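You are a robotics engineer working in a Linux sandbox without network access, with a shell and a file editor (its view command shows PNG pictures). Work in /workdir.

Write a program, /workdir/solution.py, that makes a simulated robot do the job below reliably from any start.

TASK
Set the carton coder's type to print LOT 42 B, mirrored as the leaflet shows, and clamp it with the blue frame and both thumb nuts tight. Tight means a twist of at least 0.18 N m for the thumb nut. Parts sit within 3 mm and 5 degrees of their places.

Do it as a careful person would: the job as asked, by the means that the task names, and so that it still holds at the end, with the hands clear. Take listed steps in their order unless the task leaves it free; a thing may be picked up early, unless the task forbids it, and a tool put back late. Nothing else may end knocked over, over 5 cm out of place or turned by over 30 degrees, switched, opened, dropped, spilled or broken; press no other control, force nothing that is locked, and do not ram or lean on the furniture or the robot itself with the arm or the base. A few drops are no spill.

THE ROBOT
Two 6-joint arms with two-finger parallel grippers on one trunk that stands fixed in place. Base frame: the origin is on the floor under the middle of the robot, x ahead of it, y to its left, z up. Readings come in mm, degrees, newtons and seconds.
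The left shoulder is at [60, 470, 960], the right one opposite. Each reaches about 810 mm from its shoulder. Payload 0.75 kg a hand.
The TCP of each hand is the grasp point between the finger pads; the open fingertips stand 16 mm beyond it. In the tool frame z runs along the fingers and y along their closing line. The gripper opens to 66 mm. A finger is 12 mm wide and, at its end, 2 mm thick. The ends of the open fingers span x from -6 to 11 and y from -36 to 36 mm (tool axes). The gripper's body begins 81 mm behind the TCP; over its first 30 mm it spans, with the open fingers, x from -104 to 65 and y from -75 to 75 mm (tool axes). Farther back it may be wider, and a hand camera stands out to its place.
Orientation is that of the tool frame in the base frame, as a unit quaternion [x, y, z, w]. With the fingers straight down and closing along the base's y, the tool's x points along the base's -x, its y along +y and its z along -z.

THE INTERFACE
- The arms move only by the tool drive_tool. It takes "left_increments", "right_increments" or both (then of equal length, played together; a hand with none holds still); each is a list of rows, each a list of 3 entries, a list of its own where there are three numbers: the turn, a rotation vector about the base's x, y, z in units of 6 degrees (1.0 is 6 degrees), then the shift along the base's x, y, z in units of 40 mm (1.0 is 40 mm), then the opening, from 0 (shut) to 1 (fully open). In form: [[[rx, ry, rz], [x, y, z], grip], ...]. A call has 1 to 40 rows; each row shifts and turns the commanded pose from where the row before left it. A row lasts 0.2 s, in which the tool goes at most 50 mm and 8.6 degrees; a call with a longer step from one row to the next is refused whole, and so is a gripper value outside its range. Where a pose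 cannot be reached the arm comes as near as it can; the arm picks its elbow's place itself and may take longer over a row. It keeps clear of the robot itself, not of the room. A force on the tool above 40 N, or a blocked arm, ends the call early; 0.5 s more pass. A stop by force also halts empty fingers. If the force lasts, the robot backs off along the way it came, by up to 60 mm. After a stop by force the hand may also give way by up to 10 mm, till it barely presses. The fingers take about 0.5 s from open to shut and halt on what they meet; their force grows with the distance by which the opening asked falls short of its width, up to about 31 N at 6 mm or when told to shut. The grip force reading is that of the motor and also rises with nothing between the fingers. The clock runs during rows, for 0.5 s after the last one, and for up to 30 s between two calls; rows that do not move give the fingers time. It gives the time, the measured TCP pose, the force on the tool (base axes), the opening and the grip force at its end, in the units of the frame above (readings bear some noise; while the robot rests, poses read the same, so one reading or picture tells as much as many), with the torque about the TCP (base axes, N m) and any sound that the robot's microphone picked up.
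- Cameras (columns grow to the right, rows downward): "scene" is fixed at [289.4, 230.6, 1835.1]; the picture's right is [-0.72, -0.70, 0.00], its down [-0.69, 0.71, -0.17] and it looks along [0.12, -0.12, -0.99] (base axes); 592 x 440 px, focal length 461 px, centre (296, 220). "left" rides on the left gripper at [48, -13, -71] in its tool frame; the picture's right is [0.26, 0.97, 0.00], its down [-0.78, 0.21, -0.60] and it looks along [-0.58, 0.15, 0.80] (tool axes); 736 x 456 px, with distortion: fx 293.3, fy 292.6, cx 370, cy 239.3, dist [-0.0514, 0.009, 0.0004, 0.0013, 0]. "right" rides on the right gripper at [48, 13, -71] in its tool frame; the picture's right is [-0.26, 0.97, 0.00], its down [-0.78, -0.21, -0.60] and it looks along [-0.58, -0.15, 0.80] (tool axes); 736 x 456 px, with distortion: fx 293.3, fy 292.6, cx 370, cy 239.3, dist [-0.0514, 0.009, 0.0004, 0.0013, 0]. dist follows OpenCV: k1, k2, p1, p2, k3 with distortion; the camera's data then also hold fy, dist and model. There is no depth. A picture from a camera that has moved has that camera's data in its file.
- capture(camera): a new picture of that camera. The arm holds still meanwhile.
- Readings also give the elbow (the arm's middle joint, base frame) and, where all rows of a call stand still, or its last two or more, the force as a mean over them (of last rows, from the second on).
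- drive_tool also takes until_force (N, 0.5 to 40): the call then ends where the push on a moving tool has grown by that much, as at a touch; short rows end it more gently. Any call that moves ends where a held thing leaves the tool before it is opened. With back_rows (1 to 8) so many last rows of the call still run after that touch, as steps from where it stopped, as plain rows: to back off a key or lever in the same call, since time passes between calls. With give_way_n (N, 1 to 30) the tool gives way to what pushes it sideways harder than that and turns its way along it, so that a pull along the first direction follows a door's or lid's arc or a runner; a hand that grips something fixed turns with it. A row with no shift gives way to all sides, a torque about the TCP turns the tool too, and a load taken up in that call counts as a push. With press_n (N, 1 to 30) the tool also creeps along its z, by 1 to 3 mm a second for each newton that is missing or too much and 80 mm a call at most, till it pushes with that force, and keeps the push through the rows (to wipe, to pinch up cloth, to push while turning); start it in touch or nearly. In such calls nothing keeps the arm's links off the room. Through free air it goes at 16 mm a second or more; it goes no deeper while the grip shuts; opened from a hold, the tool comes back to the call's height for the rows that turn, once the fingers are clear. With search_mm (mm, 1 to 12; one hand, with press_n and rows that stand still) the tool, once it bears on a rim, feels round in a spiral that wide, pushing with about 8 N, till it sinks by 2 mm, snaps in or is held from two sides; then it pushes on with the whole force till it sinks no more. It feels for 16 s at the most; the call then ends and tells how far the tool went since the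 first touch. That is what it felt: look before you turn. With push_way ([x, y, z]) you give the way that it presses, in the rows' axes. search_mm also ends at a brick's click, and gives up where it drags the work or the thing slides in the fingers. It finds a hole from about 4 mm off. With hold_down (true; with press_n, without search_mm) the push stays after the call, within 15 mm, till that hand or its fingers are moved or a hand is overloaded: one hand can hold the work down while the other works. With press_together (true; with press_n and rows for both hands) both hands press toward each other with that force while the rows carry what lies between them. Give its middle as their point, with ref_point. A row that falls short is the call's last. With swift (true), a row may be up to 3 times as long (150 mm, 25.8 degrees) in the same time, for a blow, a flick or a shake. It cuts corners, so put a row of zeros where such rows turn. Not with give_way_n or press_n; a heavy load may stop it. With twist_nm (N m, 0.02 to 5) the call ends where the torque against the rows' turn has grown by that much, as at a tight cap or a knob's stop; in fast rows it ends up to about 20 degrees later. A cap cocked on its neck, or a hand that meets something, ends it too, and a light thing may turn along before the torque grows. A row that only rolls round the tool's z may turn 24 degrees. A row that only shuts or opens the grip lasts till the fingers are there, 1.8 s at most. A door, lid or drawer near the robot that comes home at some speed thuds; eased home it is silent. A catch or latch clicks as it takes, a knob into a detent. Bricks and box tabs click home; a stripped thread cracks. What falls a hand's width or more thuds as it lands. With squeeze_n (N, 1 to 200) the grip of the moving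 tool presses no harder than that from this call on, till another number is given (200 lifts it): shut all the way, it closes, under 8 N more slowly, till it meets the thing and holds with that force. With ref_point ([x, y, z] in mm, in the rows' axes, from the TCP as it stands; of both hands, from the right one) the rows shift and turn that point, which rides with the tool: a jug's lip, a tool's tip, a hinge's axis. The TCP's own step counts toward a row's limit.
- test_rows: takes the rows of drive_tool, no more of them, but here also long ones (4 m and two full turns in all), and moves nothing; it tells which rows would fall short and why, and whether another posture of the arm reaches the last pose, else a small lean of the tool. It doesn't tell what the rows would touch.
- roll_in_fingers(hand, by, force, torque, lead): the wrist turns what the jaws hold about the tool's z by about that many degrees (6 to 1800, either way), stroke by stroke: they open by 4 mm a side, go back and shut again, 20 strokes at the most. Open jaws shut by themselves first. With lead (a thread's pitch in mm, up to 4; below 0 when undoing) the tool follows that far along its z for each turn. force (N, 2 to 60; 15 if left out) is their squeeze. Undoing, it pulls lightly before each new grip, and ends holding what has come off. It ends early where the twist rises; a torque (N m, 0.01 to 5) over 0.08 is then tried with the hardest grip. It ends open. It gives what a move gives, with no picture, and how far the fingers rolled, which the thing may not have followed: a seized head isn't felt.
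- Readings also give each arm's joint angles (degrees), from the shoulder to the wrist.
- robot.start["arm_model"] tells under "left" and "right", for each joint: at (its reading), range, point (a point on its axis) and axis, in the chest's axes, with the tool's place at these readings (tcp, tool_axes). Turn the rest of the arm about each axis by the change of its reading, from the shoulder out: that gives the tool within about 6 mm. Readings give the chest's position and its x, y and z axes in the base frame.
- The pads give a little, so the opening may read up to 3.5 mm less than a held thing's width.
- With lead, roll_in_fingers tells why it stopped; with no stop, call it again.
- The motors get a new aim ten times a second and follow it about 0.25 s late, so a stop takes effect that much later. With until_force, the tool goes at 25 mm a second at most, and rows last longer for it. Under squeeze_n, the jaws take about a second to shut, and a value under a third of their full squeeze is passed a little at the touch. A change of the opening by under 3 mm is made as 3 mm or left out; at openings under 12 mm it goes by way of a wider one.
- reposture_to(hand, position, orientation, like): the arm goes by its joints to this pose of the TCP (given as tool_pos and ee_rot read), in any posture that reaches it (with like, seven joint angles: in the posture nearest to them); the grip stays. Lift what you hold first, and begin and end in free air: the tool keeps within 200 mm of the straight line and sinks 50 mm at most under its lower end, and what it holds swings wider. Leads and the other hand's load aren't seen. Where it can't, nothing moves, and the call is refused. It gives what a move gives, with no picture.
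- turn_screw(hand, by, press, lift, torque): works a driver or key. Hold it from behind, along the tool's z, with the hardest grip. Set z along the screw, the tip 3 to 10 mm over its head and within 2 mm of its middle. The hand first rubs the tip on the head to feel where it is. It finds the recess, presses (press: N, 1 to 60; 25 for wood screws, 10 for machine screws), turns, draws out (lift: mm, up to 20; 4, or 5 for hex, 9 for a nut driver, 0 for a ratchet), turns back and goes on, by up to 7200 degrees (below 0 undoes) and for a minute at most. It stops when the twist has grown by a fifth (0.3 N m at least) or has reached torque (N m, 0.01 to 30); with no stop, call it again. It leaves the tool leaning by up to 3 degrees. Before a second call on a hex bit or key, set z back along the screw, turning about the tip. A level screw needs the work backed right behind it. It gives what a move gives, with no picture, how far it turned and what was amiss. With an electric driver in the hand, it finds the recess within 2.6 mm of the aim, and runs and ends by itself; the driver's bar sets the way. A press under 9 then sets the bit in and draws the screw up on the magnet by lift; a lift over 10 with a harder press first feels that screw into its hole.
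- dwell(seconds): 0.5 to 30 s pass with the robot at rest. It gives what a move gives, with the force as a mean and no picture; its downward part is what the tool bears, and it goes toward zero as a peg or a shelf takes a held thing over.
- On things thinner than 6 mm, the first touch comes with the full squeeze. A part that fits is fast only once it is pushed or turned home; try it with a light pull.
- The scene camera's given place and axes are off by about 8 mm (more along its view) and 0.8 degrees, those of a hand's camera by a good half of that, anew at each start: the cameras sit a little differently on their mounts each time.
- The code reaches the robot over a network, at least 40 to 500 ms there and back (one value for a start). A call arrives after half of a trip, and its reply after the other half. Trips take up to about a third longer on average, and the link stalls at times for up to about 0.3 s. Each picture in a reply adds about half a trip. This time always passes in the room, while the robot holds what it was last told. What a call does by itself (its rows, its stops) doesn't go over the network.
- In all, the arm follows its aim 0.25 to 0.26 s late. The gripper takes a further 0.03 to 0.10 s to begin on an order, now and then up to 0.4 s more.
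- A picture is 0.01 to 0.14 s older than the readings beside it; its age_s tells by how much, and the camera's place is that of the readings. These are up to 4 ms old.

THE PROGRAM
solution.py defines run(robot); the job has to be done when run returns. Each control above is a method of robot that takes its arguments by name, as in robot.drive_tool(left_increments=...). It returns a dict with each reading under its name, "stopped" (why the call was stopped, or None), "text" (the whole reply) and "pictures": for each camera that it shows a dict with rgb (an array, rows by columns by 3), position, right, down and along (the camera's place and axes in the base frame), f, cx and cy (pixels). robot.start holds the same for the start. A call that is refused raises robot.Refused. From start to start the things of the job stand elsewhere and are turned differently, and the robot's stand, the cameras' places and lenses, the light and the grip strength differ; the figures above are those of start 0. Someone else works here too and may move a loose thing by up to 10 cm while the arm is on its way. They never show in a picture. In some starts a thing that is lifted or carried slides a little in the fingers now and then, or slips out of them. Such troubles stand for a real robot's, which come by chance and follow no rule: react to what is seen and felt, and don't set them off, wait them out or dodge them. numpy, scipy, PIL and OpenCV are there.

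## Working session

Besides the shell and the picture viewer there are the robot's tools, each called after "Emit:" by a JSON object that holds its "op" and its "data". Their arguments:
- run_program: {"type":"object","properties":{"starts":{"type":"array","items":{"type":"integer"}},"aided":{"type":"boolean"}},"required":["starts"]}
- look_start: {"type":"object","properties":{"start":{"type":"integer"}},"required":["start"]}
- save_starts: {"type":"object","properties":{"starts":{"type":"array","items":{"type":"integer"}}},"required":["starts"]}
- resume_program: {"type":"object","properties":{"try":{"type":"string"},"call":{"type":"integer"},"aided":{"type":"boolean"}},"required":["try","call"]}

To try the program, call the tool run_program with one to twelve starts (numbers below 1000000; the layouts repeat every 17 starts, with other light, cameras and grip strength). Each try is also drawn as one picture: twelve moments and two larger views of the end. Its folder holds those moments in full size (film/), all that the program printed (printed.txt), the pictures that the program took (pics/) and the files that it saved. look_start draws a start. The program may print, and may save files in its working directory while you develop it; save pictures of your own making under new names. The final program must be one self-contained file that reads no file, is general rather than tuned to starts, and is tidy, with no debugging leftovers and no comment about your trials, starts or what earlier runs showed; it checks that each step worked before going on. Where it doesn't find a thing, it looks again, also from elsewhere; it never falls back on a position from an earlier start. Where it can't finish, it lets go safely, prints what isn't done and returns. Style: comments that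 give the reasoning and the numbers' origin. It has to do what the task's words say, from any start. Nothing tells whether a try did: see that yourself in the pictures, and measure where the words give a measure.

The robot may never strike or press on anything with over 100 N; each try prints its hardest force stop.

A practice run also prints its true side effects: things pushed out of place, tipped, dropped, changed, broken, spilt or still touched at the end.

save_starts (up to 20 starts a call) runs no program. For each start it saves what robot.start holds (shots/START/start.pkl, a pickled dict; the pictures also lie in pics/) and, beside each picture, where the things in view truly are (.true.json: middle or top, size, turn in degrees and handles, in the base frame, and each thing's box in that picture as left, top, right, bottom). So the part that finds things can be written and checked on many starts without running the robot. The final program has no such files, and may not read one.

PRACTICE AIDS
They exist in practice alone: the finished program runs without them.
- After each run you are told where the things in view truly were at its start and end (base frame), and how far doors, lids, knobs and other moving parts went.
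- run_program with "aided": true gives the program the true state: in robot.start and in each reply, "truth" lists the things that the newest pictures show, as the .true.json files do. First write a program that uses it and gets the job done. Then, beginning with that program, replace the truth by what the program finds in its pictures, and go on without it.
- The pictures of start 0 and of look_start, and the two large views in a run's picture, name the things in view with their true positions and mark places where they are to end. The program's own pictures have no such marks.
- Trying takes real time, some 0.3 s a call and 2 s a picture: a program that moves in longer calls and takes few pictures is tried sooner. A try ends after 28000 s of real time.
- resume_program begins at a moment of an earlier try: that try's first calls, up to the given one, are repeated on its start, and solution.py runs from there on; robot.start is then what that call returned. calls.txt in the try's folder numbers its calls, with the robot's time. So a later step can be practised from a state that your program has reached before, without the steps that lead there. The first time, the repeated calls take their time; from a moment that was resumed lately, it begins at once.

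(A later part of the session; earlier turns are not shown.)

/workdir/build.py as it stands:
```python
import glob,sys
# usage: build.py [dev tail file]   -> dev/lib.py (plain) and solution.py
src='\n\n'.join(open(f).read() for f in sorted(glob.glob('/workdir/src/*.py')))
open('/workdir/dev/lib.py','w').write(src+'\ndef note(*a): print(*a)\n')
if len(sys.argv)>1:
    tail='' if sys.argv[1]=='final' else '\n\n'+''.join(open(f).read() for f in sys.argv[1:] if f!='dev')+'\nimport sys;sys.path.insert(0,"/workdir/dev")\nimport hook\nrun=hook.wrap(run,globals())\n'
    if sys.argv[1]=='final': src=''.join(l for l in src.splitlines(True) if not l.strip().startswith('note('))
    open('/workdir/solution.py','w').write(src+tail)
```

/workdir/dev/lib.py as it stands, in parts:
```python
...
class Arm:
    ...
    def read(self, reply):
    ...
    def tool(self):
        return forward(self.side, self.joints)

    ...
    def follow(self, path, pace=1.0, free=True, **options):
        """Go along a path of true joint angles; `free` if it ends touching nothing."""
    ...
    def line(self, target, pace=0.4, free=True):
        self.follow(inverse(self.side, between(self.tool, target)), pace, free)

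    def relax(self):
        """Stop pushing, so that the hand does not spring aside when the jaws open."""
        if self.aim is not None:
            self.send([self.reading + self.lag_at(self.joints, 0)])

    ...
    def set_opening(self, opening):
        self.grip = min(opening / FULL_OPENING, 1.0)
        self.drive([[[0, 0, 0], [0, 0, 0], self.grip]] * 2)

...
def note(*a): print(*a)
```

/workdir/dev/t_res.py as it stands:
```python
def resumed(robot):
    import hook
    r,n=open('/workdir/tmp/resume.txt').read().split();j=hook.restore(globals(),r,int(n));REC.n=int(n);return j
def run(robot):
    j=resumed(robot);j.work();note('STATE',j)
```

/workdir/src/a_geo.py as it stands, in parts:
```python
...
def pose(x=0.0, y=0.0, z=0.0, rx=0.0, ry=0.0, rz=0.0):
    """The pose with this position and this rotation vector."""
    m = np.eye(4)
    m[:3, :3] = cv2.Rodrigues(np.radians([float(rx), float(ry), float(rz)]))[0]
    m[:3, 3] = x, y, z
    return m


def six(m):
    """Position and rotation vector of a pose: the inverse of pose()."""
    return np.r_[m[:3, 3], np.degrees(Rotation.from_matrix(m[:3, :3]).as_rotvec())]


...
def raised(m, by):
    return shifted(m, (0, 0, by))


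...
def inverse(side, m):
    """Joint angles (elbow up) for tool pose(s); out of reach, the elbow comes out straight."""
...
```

Emit:
{"op": "resume_program", "data": {"try": "021_start0", "call": 210, "aided": true}}

```text
start 0: the program ran to its end; ended at 1289 s after 337 calls; force stops 0; side effects: none; picture: runs/024_start0/film.png
truly, at the start (base frame, mm): letter b type block middle [330.0, -87.0, 764.0], turned -45.0 degrees; figure two type block middle [431.0, 362.0, 764.0], turned 47.0 degrees; figure four type block middle [455.0, -36.0, 764.0], turned 132.0 degrees; word lot type block middle [528.0, 248.0, 764.0], turned -160.0 degrees; clamp frame middle [395.0, -209.0, 765.0], turned -85.0 degrees; thumb nut middle [454.0, 243.0, 762.0], turned 73.0 degrees; thumb nut middle [526.0, 341.0, 762.0], turned -128.0 degrees; figure one type block middle [392.0, 124.0, 772.0], turned -91.0 degrees; letter a type block middle [395.0, 239.0, 772.0], turned -91.0 degrees; type board middle [392.0, 139.0, 754.0], turned -91.0 degrees; figure seven type block middle [390.0, 33.0, 772.0], turned -91.0 degrees; frame rest middle [395.0, -209.0, 756.0], turned -85.0 degrees; type holder middle [523.0, -39.0, 772.0], turned -91.0 degrees; leaflet middle [564.0, -358.0, 883.0], turned -136.0 degrees; marker pen middle [645.0, 205.0, 759.0], turned 7.0 degrees; marker cap middle [638.0, 257.0, 758.0], turned 7.0 degrees
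truly, at the end (base frame, mm): letter b type block middle [526.0, 38.0, 778.0], turned -92.0 degrees; figure two type block middle [525.0, 22.0, 778.0], turned -91.0 degrees; figure four type block middle [525.0, 7.0, 778.0], turned -91.0 degrees; word lot type block middle [524.0, -19.0, 778.0], turned -91.0 degrees; clamp frame middle [525.0, 6.0, 775.0], turned 89.0 degrees; thumb nut middle [523.0, -64.0, 790.0], turned 63.0 degrees; thumb nut middle [526.0, 76.0, 790.0], turned 30.0 degrees; type holder middle [523.0, -39.0, 772.0], turned -91.0 degrees; figure seven type block middle [390.0, 33.0, 772.0], turned -91.0 degrees; figure one type block middle [392.0, 124.0, 772.0], turned -91.0 degrees; type board middle [392.0, 139.0, 754.0], turned -91.0 degrees; marker pen middle [645.0, 205.0, 759.0], turned 7.0 degrees; letter a type block middle [395.0, 239.0, 772.0], turned -91.0 degrees; marker cap middle [638.0, 257.0, 758.0], turned 7.0 degrees; packing slip middle [747.0, 121.0, 751.0], turned 94.0 degrees; rear open box tuck flap middle [736.0, -132.0, 922.0], turned to 62.0 degrees (shut 10.0, open 80.0)
truly, parts that move: rear open box tuck flap turns from 10 (shut) to 80 (open) degrees: 62 at the start, 62 to 62 on the way, 62 at the end; rear open box lid turns from 0 (shut) to 115 (open) degrees: 115 at the start, 115 to 115 on the way, 115 at the end; rear open box right dust flap turns from 0 (shut) to 150 (open) degrees: 112 at the start, 112 to 112 on the way, 112 at the end
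```

```bash
cd /workdir && ./o '_start0' STATE 400 > tmp/o.txt; wc -l tmp/o.txt; head -28 tmp/o.txt; grep -B3 -A8 REPLY tmp/o.txt | tail -50; tail -3 tmp/o.txt
```

```text
182 tmp/o.txt
== /workdir/runs/024_start0
[210 419s] plan nut left 6 -45.00 0.64 2.21 0.67
[213 430s] measure nut 0.79 64 0.79 [0.54 -0.19 0.22 -0.65 -0.14 -0.07]
[215 434s] at grip [1.83 0.29 0.92]
[217 436s] shut [0.43 0.52 0.3 ] 24.40 25.60
[219 438s] hold nut 1.00 52 [-0.45 0.26 -0.13 0.09 -1.71 -0.1 ] 24.40
[219 438s] stroke 45 2.21
[221 443s] hold nut 0.88 46 [0.12 0.03 0.17 -0.02 -0.5 0.04] 24.40
[221 443s] sight 0.41 13 [-1.07 0.36 -0.34 -0.04 0.1 0.12]
[222 445s] seat [2.53 0.51 8.73 -0.02 -0.07 0.02] 24.40
[223 447s] seat [1.02 -0.24 -1.1 -0.17 0.04 0.15] 24.40
[223 447s] seat [1.02 -0.24 -1.1 -0.17 0.04 0.15] 24.40
[224 448s] seat [0.98 -0.66 -1.19 -0.2 -0.11 0.05] 24.40
[225 452s] 0 45 0.05 [0.6 -0.8 -1.1 -0.3 -0.4 0.2] 24.40 [([60.0, 1.0, 46.0], 90.0, 0)]
[227 456s] 45 0 -0.04 [2.2 -0.2 0. 0.2 0.2 0.1] 39.20 [([60.0, 1.0, 46.0], 90.0, 0)]
[229 461s] 45 45 -0.02 [0.6 -0.9 -0.1 -0.3 -0.3 -0.2] 24.80 [([61.0, 1.0, 46.0], 46.0, 0)]
[231 466s] 90 0 -0.01 [0.4 -0.4 0.9 0. -0. -0. ] 38.90 [([60.0, 1.0, 46.0], 46.0, 0)]
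[233 472s] 90 45 0.08 [0.4 -0.8 0.9 -0.5 -0.1 0.3] 24.40 [([60.0, 1.0, 46.0], 1.0, 0)]
[235 476s] 135 0 -0.07 [1. 0.4 -0.7 0.1 -0. -0.1] 39.20 [([60.0, 1.0, 46.0], 1.0, 0)]
[237 480s] 135 45 -0.06 [0.5 -0.2 -1. -0.2 -0.1 -0.1] 24.80 [([60.0, 1.0, 45.0], -44.0, 0)]
[239 485s] 180 0 -0.03 [1.1 0.5 0.6 0. 0.2 0.2] 38.90 [([60.0, 1.0, 45.0], -44.0, 0)]
[241 490s] 180 45 0.00 [0.5 -0.4 0.3 -0.2 -0.4 -0.3] 24.40 [([61.0, 1.0, 45.0], -91.0, 0)]
[243 495s] 225 0 -0.04 [-0.3 0. 0.7 -0.3 0. -0.2] 39.20 [([60.0, 1.0, 45.0], -91.0, 0)]
[245 500s] 225 45 0.02 [0.6 -0.6 0.6 -0.5 -0.3 0.2] 24.80 [([60.0, 1.0, 45.0], -136.0, 0)]
[247 504s] 270 0 -0.04 [-0.1 0.8 -0.4 -0.1 0.1 -0.2] 38.90 [([60.0, 1.0, 45.0], -136.0, 0)]
[249 510s] 270 45 0.01 [0.7 0.7 -0.5 -0.1 -0.2 0.1] 24.10 [([61.0, 1.0, 45.0], 179.0, 0)]
[251 514s] 315 0 -0.06 [1. 0.1 0.9 0. -0.1 0.1] 39.20 [([60.0, 1.0, 45.0], 179.0, 0)]
[253 520s] 315 45 -0.01 [0.6 -0.6 0.7 -0.4 -0.5 0.3] 24.80 [([60.0, 1.0, 45.0], 134.0, 0)]
[415 910s] 2160 0 -0.05 [-0.5 -0.3 -1.1 0.1 -0.2 -0.1] 38.90 [([60.0, 1.0, 40.0], 131.0, 0)]
[417 918s] 2160 45 0.23 [0.5 -1.5 -0.2 -0.4 -0.5 0.4] 24.40 [([61.0, 1.0, 40.0], 87.0, 0)]
[419 922s] 2205 0 -0.02 [-0. -0.2 -1.3 0.1 0.1 0.1] 39.20 [([61.0, 1.0, 40.0], 87.0, 0)]
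[421 928s] REPLY drive_tool stopped in row 10 (left hand): the torque grew by the amount asked; the commanded pose is now the measured one ['stopped in row 10 (left hand)
[421 928s] 2205 halt -0.05 [-0.1 -1.7 -7.3 -0.6 -0.4 -28.2] 24.40 [([60.0, 1.0, 40.0], 72.0, 0)]
[424 932s] 2233.22 0 -0.07 [3.8 -3.5 0.5 -0.2 -0.1 -0. ] 39.20 [([60.0, 1.0, 40.0], 72.0, 0)]
[426 935s] 2233.22 4 0.09 [0.2 -2.7 0.4 -0.6 -0.1 -0.2] 24.40 [([60.0, 1.0, 40.0], 69.0, 0)]
[427 937s] 2233.22 8 0.12 [0.2 -2.8 0.4 -0.6 0. -0.1] 24.40 [([61.0, -0.0, 40.0], 66.0, 0)]
[428 939s] 2233.22 12 0.10 [0.2 -2.8 0.4 -0.7 0. -0.1] 24.40 [([61.0, -0.0, 40.0], 62.0, 0)]
[431 944s] plan nut left 6 -15.00 0.05 0.87 0.83
[433 948s] measure nut 0.73 55 0.73 [0.54 0.3 0.71 -0.55 -0.28 0.09]
[435 952s] at grip [0.76 0.1 0.09]
--
[531 1253s] 1980 0 -0.08 [-1.6 -0.4 -1.7 -0.3 0.1 -0. ] 39.20 [([-79.0, -2.0, 40.0], 134.0, 0)]
[533 1265s] 1980 90 0.22 [0.4 -1.9 -2.2 -0.3 -0.3 0.6] 24.40 [([-80.0, -2.0, 40.0], 45.0, 0)]
[535 1270s] 2070 0 -0.05 [0.5 -1. -0.9 -0.2 -0. 0.1] 39.20 [([-80.0, -2.0, 40.0], 45.0, 0)]
[537 1273s] REPLY drive_tool stopped in row 3 (left hand): the torque grew by the amount asked; the commanded pose is now the measured one ['stopped in row 3 (left hand):
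[537 1273s] 2070 halt -0.14 [-0.5 -0.4 -6.3 0.2 0.1 -6. ] 24.40 [([-80.0, -2.0, 40.0], 39.0, 0)]
[540 1277s] 2075.97 0 -0.14 [-1.4 0.4 2.3 -0. -0. -0.2] 39.20 [([-80.0, -2.0, 40.0], 39.0, 0)]
[542 1281s] 2075.97 4 0.09 [-1.1 -0.5 1.9 -0.3 0.3 0.4] 24.40 [([-79.0, -2.0, 40.0], 37.0, 0)]
[543 1283s] 2075.97 8 0.07 [-1. -0.6 1.7 -0.3 0.4 0.4] 24.40 [([-80.0, -2.0, 40.0], 33.0, 0)]
[544 1285s] 2075.97 12 0.08 [-1. -0.6 1.7 -0.4 0.4 0.4] 24.40 [([-80.0, -2.0, 40.0], 29.0, 0)]
[542 1281s] 2075.97 4 0.09 [-1.1 -0.5 1.9 -0.3 0.3 0.4] 24.40 [([-79.0, -2.0, 40.0], 37.0, 0)]
[543 1283s] 2075.97 8 0.07 [-1. -0.6 1.7 -0.3 0.4 0.4] 24.40 [([-80.0, -2.0, 40.0], 33.0, 0)]
[544 1285s] 2075.97 12 0.08 [-1. -0.6 1.7 -0.4 0.4 0.4] 24.40 [([-80.0, -2.0, 40.0], 29.0, 0)]
```

```bash
cd /workdir && echo 023_start3 342 > tmp/resume.txt; cat > dev/t_nut2.py <<'EOF'
def run(robot):
    j=resumed(robot);arm=[a for a in j.workers if a.held][0];goal=j.goal
    def turn(a,b,z0,z1,pace=1): arm.follow(inverse(arm.side,np.array([goal@pose(0,0,z,rz=-x) for x,z in np.linspace((a,z0),(b,z1),30)])@inv(arm.hold)),pace,free=False)
    def yaw(): return [(t['yaw'],t['tilt']) for t in REC.last['truth'] if 'nut' in t['name'] and t['centre'][2]>780][0]
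    z=-12.4;a=120
    arm.set_opening(40);turn(a,-60,z,z);arm.set_opening(0);a=-60;L=[]
    for i in range(17):
        turn(a,a+10,z-3,z-3,.5);a+=10;L.append((a,*yaw(),round(float(arm.twist),2)))
    note(L)
    for k in range(12):
        arm.relax();arm.set_opening(40);turn(a,0,z,z);arm.set_opening(0);a=0;L=[]
        for i in range(3):
            turn(a,a+5,z-3,z-3,.5);a+=5;L.append((*yaw(),round(float(arm.twist),2)))
        if k<4:
            for i in range(3): arm.read(robot.dwell(seconds=1));L.append(round(float(arm.twist),2))
        note(L,six(inv(goal@pose(rz=-a))@arm.tool@arm.hold).round(1),arm.opening)
    arm.relax();arm.set_opening(40)
    arm.line(raised(arm.tool,40))
EOF
python3 build.py dev/t_res.py dev/t_nut2.py
```

```text
(no output)
```

Emit:
{"op": "resume_program", "data": {"try": "023_start3", "call": 342, "aided": true}}

```text
start 3: the program ran to its end; ended at 955 s after 119 calls; force stops 0; side effects: none; picture: runs/025_start3/film.png
truly, at the start (base frame, mm): letter b type block middle [458.0, 53.0, 764.0], turned 38.0 degrees; figure two type block middle [547.0, 26.0, 764.0], turned -71.0 degrees; figure four type block middle [563.0, 80.0, 764.0], turned -143.0 degrees; word lot type block middle [434.0, 210.0, 764.0], turned 150.0 degrees; clamp frame middle [318.0, -279.0, 765.0], turned -91.0 degrees; thumb nut middle [465.0, 105.0, 762.0], turned 141.0 degrees; thumb nut middle [406.0, -188.0, 762.0], turned -30.0 degrees; leaflet middle [487.0, -500.0, 883.0], turned -143.0 degrees; rear open box tuck flap middle [684.0, -295.0, 922.0], turned to 62.0 degrees (shut 10.0, open 80.0); rear open box lid middle [703.0, -295.0, 866.0], turned to 115.0 degrees (shut 0.0, open 115.0); frame rest middle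 [318.0, -279.0, 756.0], turned -91.0 degrees; type holder middle [482.0, -179.0, 772.0], turned -98.0 degrees; figure seven type block middle [358.0, -92.0, 772.0], turned -98.0 degrees; rear open box left dust flap middle [777.0, -371.0, 828.0], turned to 112.0 degrees (shut 0.0, open 150.0); rear open box right dust flap middle [776.0, -218.0, 828.0], turned to 112.0 degrees (shut 0.0, open 150.0); empty sweet box middle [780.0, -295.0, 783.0], turned 90.0 degrees
truly, at the end (base frame, mm): letter b type block middle [493.0, -102.0, 778.0], turned -98.0 degrees; figure two type block middle [491.0, -118.0, 778.0], turned -98.0 degrees; figure four type block middle [489.0, -133.0, 778.0], turned -98.0 degrees; word lot type block middle [485.0, -158.0, 778.0], turned -98.0 degrees; clamp frame middle [489.0, -134.0, 775.0], turned 82.0 degrees; thumb nut middle [465.0, 105.0, 762.0], turned 141.0 degrees; thumb nut middle [479.0, -204.0, 790.0], turned 144.0 degrees; type holder middle [482.0, -179.0, 772.0], turned -98.0 degrees; figure seven type block middle [358.0, -92.0, 772.0], turned -98.0 degrees; frame rest middle [318.0, -279.0, 756.0], turned -91.0 degrees; rear open box tuck flap middle [684.0, -295.0, 922.0], turned to 62.0 degrees (shut 10.0, open 80.0); figure one type block middle [370.0, -2.0, 772.0], turned -98.0 degrees; rear open box lid middle [703.0, -295.0, 866.0], turned to 115.0 degrees (shut 0.0, open 115.0); type board middle [372.0, 13.0, 754.0], turned -98.0 degrees; leaflet middle [487.0, -500.0, 883.0], turned -143.0 degrees; marker pen middle [631.0, 51.0, 759.0], turned 0.0 degrees
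truly, parts that move: rear open box tuck flap turns from 10 (shut) to 80 (open) degrees: 62 at the start, 62 to 62 on the way, 62 at the end; rear open box lid turns from 0 (shut) to 115 (open) degrees: 115 at the start, 115 to 115 on the way, 115 at the end; rear open box left dust flap turns from 0 (shut) to 150 (open) degrees: 112 at the start, 112 to 112 on the way, 112 at the end; rear open box right dust flap turns from 0 (shut) to 150 (open) degrees: 112 at the start, 112 to 112 on the way, 112 at the end
```

```bash
cd /workdir && cat runs/025_start3/out.txt
```

```text
[362 802s] [(-50, -32.0, 0, 0.14), (-40, -42.0, 0, 0.08), (-30, -52.0, 0, 0.12), (-20, -63.0, 0, 0.07), (-10, -72.0, 0, 0.13), (0, -82.0, 0, 0.12), (10, -92.0, 0, 0.15), (20, -103.0, 0, 0.14), (30, -112.0, 0, 0.1), (40, -123.0, 0, 0.1), (50, -133.0, 0, 0.12), (60, -142.0, 0, 0.1), (70, -152.0, 0, 0.13), (80, -162.0, 0, 0.2), (90, -172.0, 0, 0.17), (100, 178.0, 0, 0.32), (110, 170.0, 0, 0.37)]
[372 821s] [(169.0, 0, 0.25), (168.0, 0, 0.31), (168.0, 0, 0.18), 0.14, 0.07, 0.07] [ -0.5   0.7 -10.4   0.2  -0.   -0.3] 24.30
[382 836s] [(167.0, 0, 0.33), (166.0, 0, 0.35), (165.0, 0, 0.29), 0.21, 0.14, 0.16] [ -1.    0.3 -10.6   0.2   0.1  -0. ] 24.50
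[392 851s] [(164.0, 0, 0.35), (163.0, 0, 0.31), (163.0, 0, 0.33), 0.24, 0.2, 0.26] [ -1.3   0.2 -10.8   0.2   0.1   0.6] 24.60
[402 866s] [(162.0, 0, 0.31), (161.0, 0, 0.32), (160.0, 0, 0.4), 0.3, 0.28, 0.26] [ -1.    0.1 -11.1   0.2   0.1   0.4] 24.80
[409 876s] [(159.0, 0, 0.37), (158.0, 0, 0.4), (157.0, 0, 0.4)] [ -1.2   0.2 -10.5   0.1   0.    0.6] 24.80
[416 886s] [(156.0, 0, 0.43), (155.0, 0, 0.38), (154.0, 0, 0.33)] [-1.4  0.4 -9.9  0.2  0.1  0.3] 24.80
[423 897s] [(153.0, 0, 0.32), (152.0, 0, 0.44), (151.0, 0, 0.43)] [ -1.5   0.1 -10.5   0.1   0.    0.9] 24.60
[430 907s] [(151.0, 0, 0.34), (150.0, 0, 0.47), (149.0, 0, 0.48)] [ -1.1   0.2 -10.4   0.2  -0.    0.4] 24.30
[437 918s] [(148.0, 0, 0.24), (148.0, 0, 0.47), (147.0, 0, 0.44)] [ -0.9   0.3 -10.3   0.   -0.1   0.7] 24.30
[444 929s] [(147.0, 0, 0.27), (147.0, 0, 0.34), (146.0, 0, 0.45)] [ -0.3   0.3 -11.3   0.2  -0.3   0.3] 24.30
[451 940s] [(146.0, 0, 0.33), (146.0, 0, 0.25), (145.0, 0, 0.43)] [ -1.1   0.3 -11.2   0.1  -0.    0.8] 24.30
[458 950s] [(145.0, 0, 0.3), (145.0, 0, 0.27), (144.0, 0, 0.37)] [ -1.2   0.5 -10.7   0.    0.    0.6] 24.30
```

```bash
cd /workdir && ls && wc -l src/*.py dev/*.py && cat src/a_geo.py src/b_vision.py
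```

```text
build.py
dev
mont.py
o
pics
runs
shots
solution.py
src
start0
tmp
v
   134 src/a_geo.py
   213 src/b_vision.py
   235 src/c_parts.py
   281 src/d_arm.py
   379 src/e_bench.py
   156 src/f_hand.py
   189 src/g_job.py
     9 dev/calls.py
    27 dev/dbg.py
    22 dev/dry.py
     5 dev/ed.py
    75 dev/hook.py
    69 dev/kin.py
  1601 dev/lib.py
    10 dev/moves.py
    13 dev/replay.py
    22 dev/t_nut.py
    18 dev/t_nut2.py
     5 dev/t_res.py
     8 dev/t_survey.py
     3 dev/t_tru.py
     7 dev/truth.py
   100 dev/vis.py
  3581 total
"""Set the carton coder's type to LOT 42 B and clamp it with the frame and both thumb nuts.

The arms are soft and their readings are some degrees off, so everything is placed by the
hand cameras: each arm is first calibrated against the type holder, each part is measured
where it lies and again in the fingers, and the last millimetre is left to the arm's give.

Units are mm, degrees, N and N m.  A pose is a 4 x 4 matrix.  Part sizes were measured on
the parts with the calibrated hand cameras; arm and gripper sizes are from the robot's data.
"""
from collections import namedtuple

import cv2
import numpy as np
from numpy.linalg import inv, norm
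from scipy.optimize import least_squares
from scipy.spatial.transform import Rotation


class Trouble(Exception):
    """A step did not work; the message says what was seen or felt."""


class Halted(Trouble):
    """The robot ended a move early."""


# ---------------------------------------------------------------- geometry

def pose(x=0.0, y=0.0, z=0.0, rx=0.0, ry=0.0, rz=0.0):
    """The pose with this position and this rotation vector."""
    m = np.eye(4)
    m[:3, :3] = cv2.Rodrigues(np.radians([float(rx), float(ry), float(rz)]))[0]
    m[:3, 3] = x, y, z
    return m


def six(m):
    """Position and rotation vector of a pose: the inverse of pose()."""
    return np.r_[m[:3, 3], np.degrees(Rotation.from_matrix(m[:3, :3]).as_rotvec())]


def apply(m, points):
    return np.asarray(points, float) @ m[:3, :3].T + m[:3, 3]


def shifted(m, by):
    """The pose (or stack of poses) moved along the base axes."""
    m = np.array(m)
    m[..., :3, 3] += by
    return m


def raised(m, by):
    return shifted(m, (0, 0, by))


def lean(m):
    """Angle between the pose's z axis and the vertical."""
    return np.degrees(np.arccos(np.clip(m[..., 2, 2], -1, 1)))


def heading(v):
    return np.degrees(np.arctan2(v[..., 1], v[..., 0]))


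def unit(v):
    return v / (norm(v, axis=-1, keepdims=True) + 1e-12)


def turn_onto(a, b):
    """The shortest rotation that takes direction a to direction b."""
    a, b = unit(np.asarray(a, float)), unit(np.asarray(b, float))
    axis = np.cross(a, b)
    return pose(0, 0, 0, *unit(axis) * np.degrees(np.arctan2(norm(axis), a @ b)))


def box(x0, x1, y0, y1, z0, z1):
    return np.array([(x, y, z) for x in (x0, x1) for y in (y0, y1) for z in (z0, z1)], float)


def circle(radius, z, x=0.0, count=24):
    a = np.arange(count) * 2 * np.pi / count
    return np.c_[x + radius * np.cos(a), radius * np.sin(a), np.full(count, float(z))]


def rectangle(half_x, half_y, z):
    return np.array([(-half_x, -half_y, z), (half_x, -half_y, z),
                     (half_x, half_y, z), (-half_x, half_y, z)], float)


# ---------------------------------------------------------------- arm kinematics
# Joints: azimuth, shoulder, elbow, forearm roll, wrist pitch, tool spin.  The lengths and
# the crank in the upper arm follow from the joint axes in robot.start["arm_model"].

SHOULDER = {"left": np.array([60.0, 470.0, 960.0]), "right": np.array([60.0, -470.0, 960.0])}
UPPER_ARM, CRANK, FOREARM, HAND = 305.85, 11.25, 300.0, 199.8


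def about(axis, angles):
    """Rotation matrices about the y (1) or z (2) axis, for any array of angles."""
    a = np.radians(angles)
    i, j = (axis + 1) % 3, (axis + 2) % 3
    r = np.zeros(np.shape(a) + (3, 3))
    r[..., axis, axis] = 1
    r[..., i, i] = r[..., j, j] = np.cos(a)
    r[..., j, i] = np.sin(a)
    r[..., i, j] = -np.sin(a)
    return r


def forward(side, q):
    """Tool pose(s) for joint angles."""
    q = np.moveaxis(np.asarray(q, float), -1, 0)
    base = about(2, q[0])
    forearm = base @ about(1, q[1] + q[2])
    tool = forearm @ about(2, q[3]) @ about(1, q[4]) @ about(2, q[5])
    m = np.zeros(tool.shape[:-2] + (4, 4))
    m[..., :3, :3], m[..., 3, 3] = tool, 1
    m[..., :3, 3] = (SHOULDER[side] + UPPER_ARM * (base @ about(1, q[1] + CRANK))[..., 2]
                     + FOREARM * forearm[..., 2] + HAND * tool[..., 2])
    return m


def inverse(side, m):
    """Joint angles (elbow up) for tool pose(s); out of reach, the elbow comes out straight."""
    w = m[..., :3, 3] - HAND * m[..., :3, 2] - SHOULDER[side]
    cosine = ((w * w).sum(-1) - UPPER_ARM ** 2 - FOREARM ** 2) / (2 * UPPER_ARM * FOREARM)
    bend = np.arccos(np.clip(cosine, -1, 1))
    upper = (np.arctan2(norm(w[..., :2], axis=-1), w[..., 2])
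             - np.arctan2(FOREARM * np.sin(bend), UPPER_ARM + FOREARM * np.cos(bend)))
    q1, q2, q3 = heading(w), np.degrees(upper) - CRANK, np.degrees(bend) + CRANK
    r = np.swapaxes(about(2, q1) @ about(1, q2 + q3), -1, -2) @ m[..., :3, :3]
    spin = np.degrees(np.arctan2(r[..., 2, 1], -r[..., 2, 0]))
    return np.stack([q1, q2, q3, heading(r[..., 2]), lean(r), spin], -1)
# ---------------------------------------------------------------- pictures and edge fitting

class Picture:
    """A picture with its lens, the camera's pose and a mask of what the fingers hide."""

    def __init__(self, data):
        self.rgb = np.asarray(data["rgb"])
        self.size = np.array(self.rgb.shape[1::-1])
        self.focal = np.array([data["f"], data.get("fy", data["f"])], float)
        self.centre = np.array([data["cx"], data["cy"]], float)
        self.dist = np.array(data.get("dist", np.zeros(5)), float)
        u, _, v = np.linalg.svd(np.array([data["right"], data["down"], data["along"]]).T)
        self.camera = pose(*data["position"])
        self.camera[:3, :3] = u @ v
        self.clear = np.ones(self.rgb.shape[:2], np.uint8)
        cv2.rectangle(self.clear, (0, 0), tuple(map(int, self.size - 1)), 0, 6)
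        self.channels = {}

    def channel(self, name):
        """One number a pixel, high where the picture has the named quality."""
        if name not in self.channels:
            r, g, b = cv2.split(cv2.GaussianBlur(self.rgb.astype(np.float32), (0, 0), 0.7))
            self.channels[name] = CHANNELS[name](r, g, b).astype(np.float32)
        return self.channels[name]

    def project(self, points):
        """Pixels of base-frame points; what is behind the camera lands far outside."""
        p = (np.asarray(points, float) - self.camera[:3, 3]) @ self.camera[:3, :3]
        depth = np.maximum(p[..., 2], 0.4 * norm(p[..., :2], axis=-1) + 1e-6)
        x, y = p[..., 0] / depth, p[..., 1] / depth
        k1, k2, p1, p2, k3 = self.dist
        r = x * x + y * y
        gain = 1 + r * (k1 + r * (k2 + r * k3))
        return self.centre + self.focal * np.stack(
            [x * gain + 2 * p1 * x * y + p2 * (r + 2 * x * x),
             y * gain + 2 * p2 * x * y + p1 * (r + 2 * y * y)], -1)

    def rays(self, pixels):
        """Base-frame directions in which these pixels look."""
        lens = np.diag([*self.focal, 1])
        lens[:2, 2] = self.centre
        flat = cv2.undistortPoints(np.array(pixels, float).reshape(-1, 1, 2), lens, self.dist)
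        return unit(np.c_[flat[:, 0], np.ones(len(flat))]) @ self.camera[:3, :3].T

    def on_level(self, pixels, z):
        """Where the pixels' rays meet the level plane at height z."""
        d = self.rays(pixels)
        return self.camera[:3, 3] + d * (z - self.camera[2, 3]) / np.minimum(d[:, 2:], -1e-3)

    def sees(self, points):
        return sample(self.clear, self.project(points), cv2.INTER_NEAREST) > 0

    def hide(self, points, margin=2):
        """Mask the convex solid with these corners."""
        hull = cv2.convexHull(self.project(points).round().astype(np.int32))
        cv2.fillConvexPoly(self.clear, hull, 0)
        cv2.polylines(self.clear, [hull], True, 0, 2 * margin)


def dark_share(r, g, b):
    """1 for black plastic, 0 for the table, which is most of a picture's brighter half."""
    level = np.maximum(np.maximum(r, g), b)
    return np.clip((0.68 - level / np.percentile(level[::4, ::4], 80)) / 0.25, 0, 1)


# The first four are linear in the colours, so that blur does not move their edges.
# The others run from 0 to 1 and say what a pixel is made of, whatever the light.
CHANNELS = {
    "red": lambda r, g, b: r,
    "black": lambda r, g, b: -np.maximum(np.maximum(r, g), b),
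    "yellow": lambda r, g, b: (r + g) / 2 - b,
    "blue": lambda r, g, b: b - r,
    "brass": lambda r, g, b: (np.clip(((g - b) / (g + 15) - 0.16) / 0.25, 0, 1)
                              * np.clip(((g - b) / (abs(r - b) + 1) - 0.53) / 0.1, 0, 1)),
    "paint": lambda r, g, b: np.clip(((b - r) / (b + 15) - 0.4) / 0.15, 0, 1),
    "dark": lambda r, g, b: dark_share(r, g, b) * np.clip((0.3 - abs(r - b) / (g + 40)) / 0.1, 0, 1),
    "bare": lambda r, g, b: (1 - dark_share(r, g, b)) * (abs(r - b) < 0.25 * g),
}


def sample(image, pixels, how=cv2.INTER_LINEAR):
    """The image's values at these pixels, 0 outside it."""
    pixels = np.asarray(pixels, np.float32)
    if not pixels.size:
        return np.zeros(pixels.shape[:-1], image.dtype)
    grid = pixels.reshape(len(pixels) if pixels.ndim > 1 else 1, -1, 2)
    return cv2.remap(image, grid, None, how).reshape(pixels.shape[:-1] + image.shape[2:])


# Points on a part's edges with the edges' directions.  Seen from the camera, the named
# channel is higher to the left of an edge: inside an outline that runs anticlockwise.
Edges = namedtuple("Edges", "points ways channel")
# A fitted pose, the share of its visible edge points that were found where it puts them,
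# their number, and the information matrix of its six numbers (in the part's own axes).
Fit = namedtuple("Fit", "pose share count information")


def edges_between(starts, ends, channel, step):
    starts, ends = np.asarray(starts, float), np.asarray(ends, float)
    counts = np.maximum(1, norm(ends - starts, axis=1) // step).astype(int)
    which = np.repeat(np.arange(len(counts)), counts)
    part = (np.arange(len(which)) - (np.cumsum(counts) - counts)[which] + 0.5) / counts[which]
    span = (ends - starts)[which]
    return Edges(starts[which] + span * part[:, None], unit(span), channel)


def loop(corners, channel, step):
    return edges_between(corners, np.roll(corners, -1, 0), channel, step)


def only(edges, keep):
    return Edges(edges.points[keep], edges.ways[keep], edges.channel)


def reverse(edges):
    return Edges(edges.points, -edges.ways, edges.channel)


def faces_eye(edges, eye):
    """Whether the upright wall below each point of a level, anticlockwise rim is in view."""
    return np.cross(edges.ways, eye - edges.points)[:, 2] < 0


def with_walls(edges, eye, drop):
    """The outline of a low raised shape: its foot where a wall shows, else its rim."""
    return edges._replace(points=edges.points - np.outer(faces_eye(edges, eye), (0, 0, drop)))


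def skyline(solid, eye):
    """The corners of a convex solid that make its outline, anticlockwise as the eye sees it."""
    local = (solid - eye) @ turn_onto((0, 0, 1), solid.mean(0) - eye + 1e-3)[:3, :3]
    flat = (local[:, :2] / np.maximum(local[:, 2:], 1)).astype(np.float32)
    return solid[cv2.convexHull(flat, clockwise=True, returnPoints=False)[:, 0]]


def in_line_with(corners, eye, points):
    """Whether the points are seen within the outline with these corners."""
    inward = unit(np.cross(np.roll(corners, -1, 0) - eye, corners - eye))
    return ((points - eye) @ inward.T > -0.15).all(1)


def outline(solids, eye, channel, step):
    """The common outline of several convex solids."""
    lines = [skyline(solid, eye) for solid in solids]
    found = []
    for line in lines:
        edges = loop(line, channel, step)
        for other in lines:
            if other is not line:
                outside = edges.points + 0.5 * unit(np.cross(edges.ways, eye - edges.points))
                edges = only(edges, ~in_line_with(other, eye, outside))
        found.append(edges)
    return found


def moved(model, m):
    """The same model of edges in a frame in which the part has pose m."""
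    return lambda eye: [Edges(apply(m, edges.points), edges.ways @ m[:3, :3].T, edges.channel)
                        for edges in model(apply(inv(m), eye))]


def in_picture(picture, m, edges):
    """Pixels of a part's edge points and the normals there, toward the higher side."""
    pixels = picture.project(apply(m, edges.points))
    along = unit(picture.project(apply(m, edges.points + 0.1 * edges.ways)) - pixels)
    return pixels, along[:, ::-1] * (1, -1)


def find_edges(picture, m, edges, reach):
    """Look up to `reach` pixels to both sides of each visible edge point for the real edge.

    Returns the points, the pixels found, the normals, and whether there was any contrast.
    """
    edges = only(edges, picture.sees(apply(m, edges.points)))
    pixels, normals = in_picture(picture, m, edges)
    steps = np.arange(-reach - 1, reach + 1.01, 0.5)
    line = pixels[:, None] + normals[:, None] * steps[:, None]
    aside = normals[:, None, ::-1] * (-1, 1)
    profile = sum(sample(picture.channel(edges.channel), line + k * aside) for k in (-1, 0, 1)) / 3
    slope = (profile[:, 2:] - profile[:, :-2]) * sample(picture.clear, line[:, 1:-1], cv2.INTER_NEAREST)
    steps = steps[1:-1]
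    best = np.argmax((slope * np.exp(-0.5 * (steps / reach) ** 2))[:, 1:-1], 1) + 1
    before, peak, after = (slope[np.arange(len(best)), best + k] for k in (-1, 0, 1))
    fine = np.clip(0.5 * (before - after) / np.minimum(before - 2 * peak + after, -1e-6), -1, 1)
    found = pixels + normals * (steps[best] + 0.5 * fine)[:, None]
    return edges.points, found, normals, peak > 4        # grain makes slopes of 1 to 2


def fit(model, guess, pictures, spread, reaches=(6, 3, 2)):
    """Move a part until its edges lie on those in the pictures.

    `model(eye)` gives the part's edges as seen from a place in its own frame.  `spread` is
    how far (3 mm and 3 degree values, own axes) the part is likely to be from the guess.
    """
    m, prior = guess, np.diag(1 / np.square(np.asarray(spread, float)))
    for reach in reaches:
        marks = [(picture, *find_edges(picture, m, edges, reach)) for picture in pictures
                 for edges in model(apply(inv(m), picture.camera[:3, 3]))]
        for _ in range(4):
            misses, slopes, contrast = [], [], []
            for picture, points, found, normals, seen in marks:
                pixels = picture.project(apply(m, points + 0.1 * np.eye(4, 3)[:, None]))
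                pull = ((pixels[:3] - pixels[3]) * normals).sum(2).T / 0.1
                slopes.append(np.c_[pull, np.radians(np.cross(points, pull))])
                misses.append(((found - pixels[3]) * normals).sum(1))
                contrast.append(seen)
            misses, slopes, contrast = map(np.concatenate, (misses, slopes, contrast))
            weights = contrast / (1 + (misses / (0.25 * reach)) ** 2)    # strays count little
            information = slopes.T * weights @ slopes
            m = m @ pose(*np.linalg.solve(
                information + prior, slopes.T * weights @ misses - prior @ six(inv(guess) @ m)))
    good = contrast & (abs(misses) < 1)
    return Fit(m, good.sum() / max(len(good), 1), int(good.sum()), information)
```

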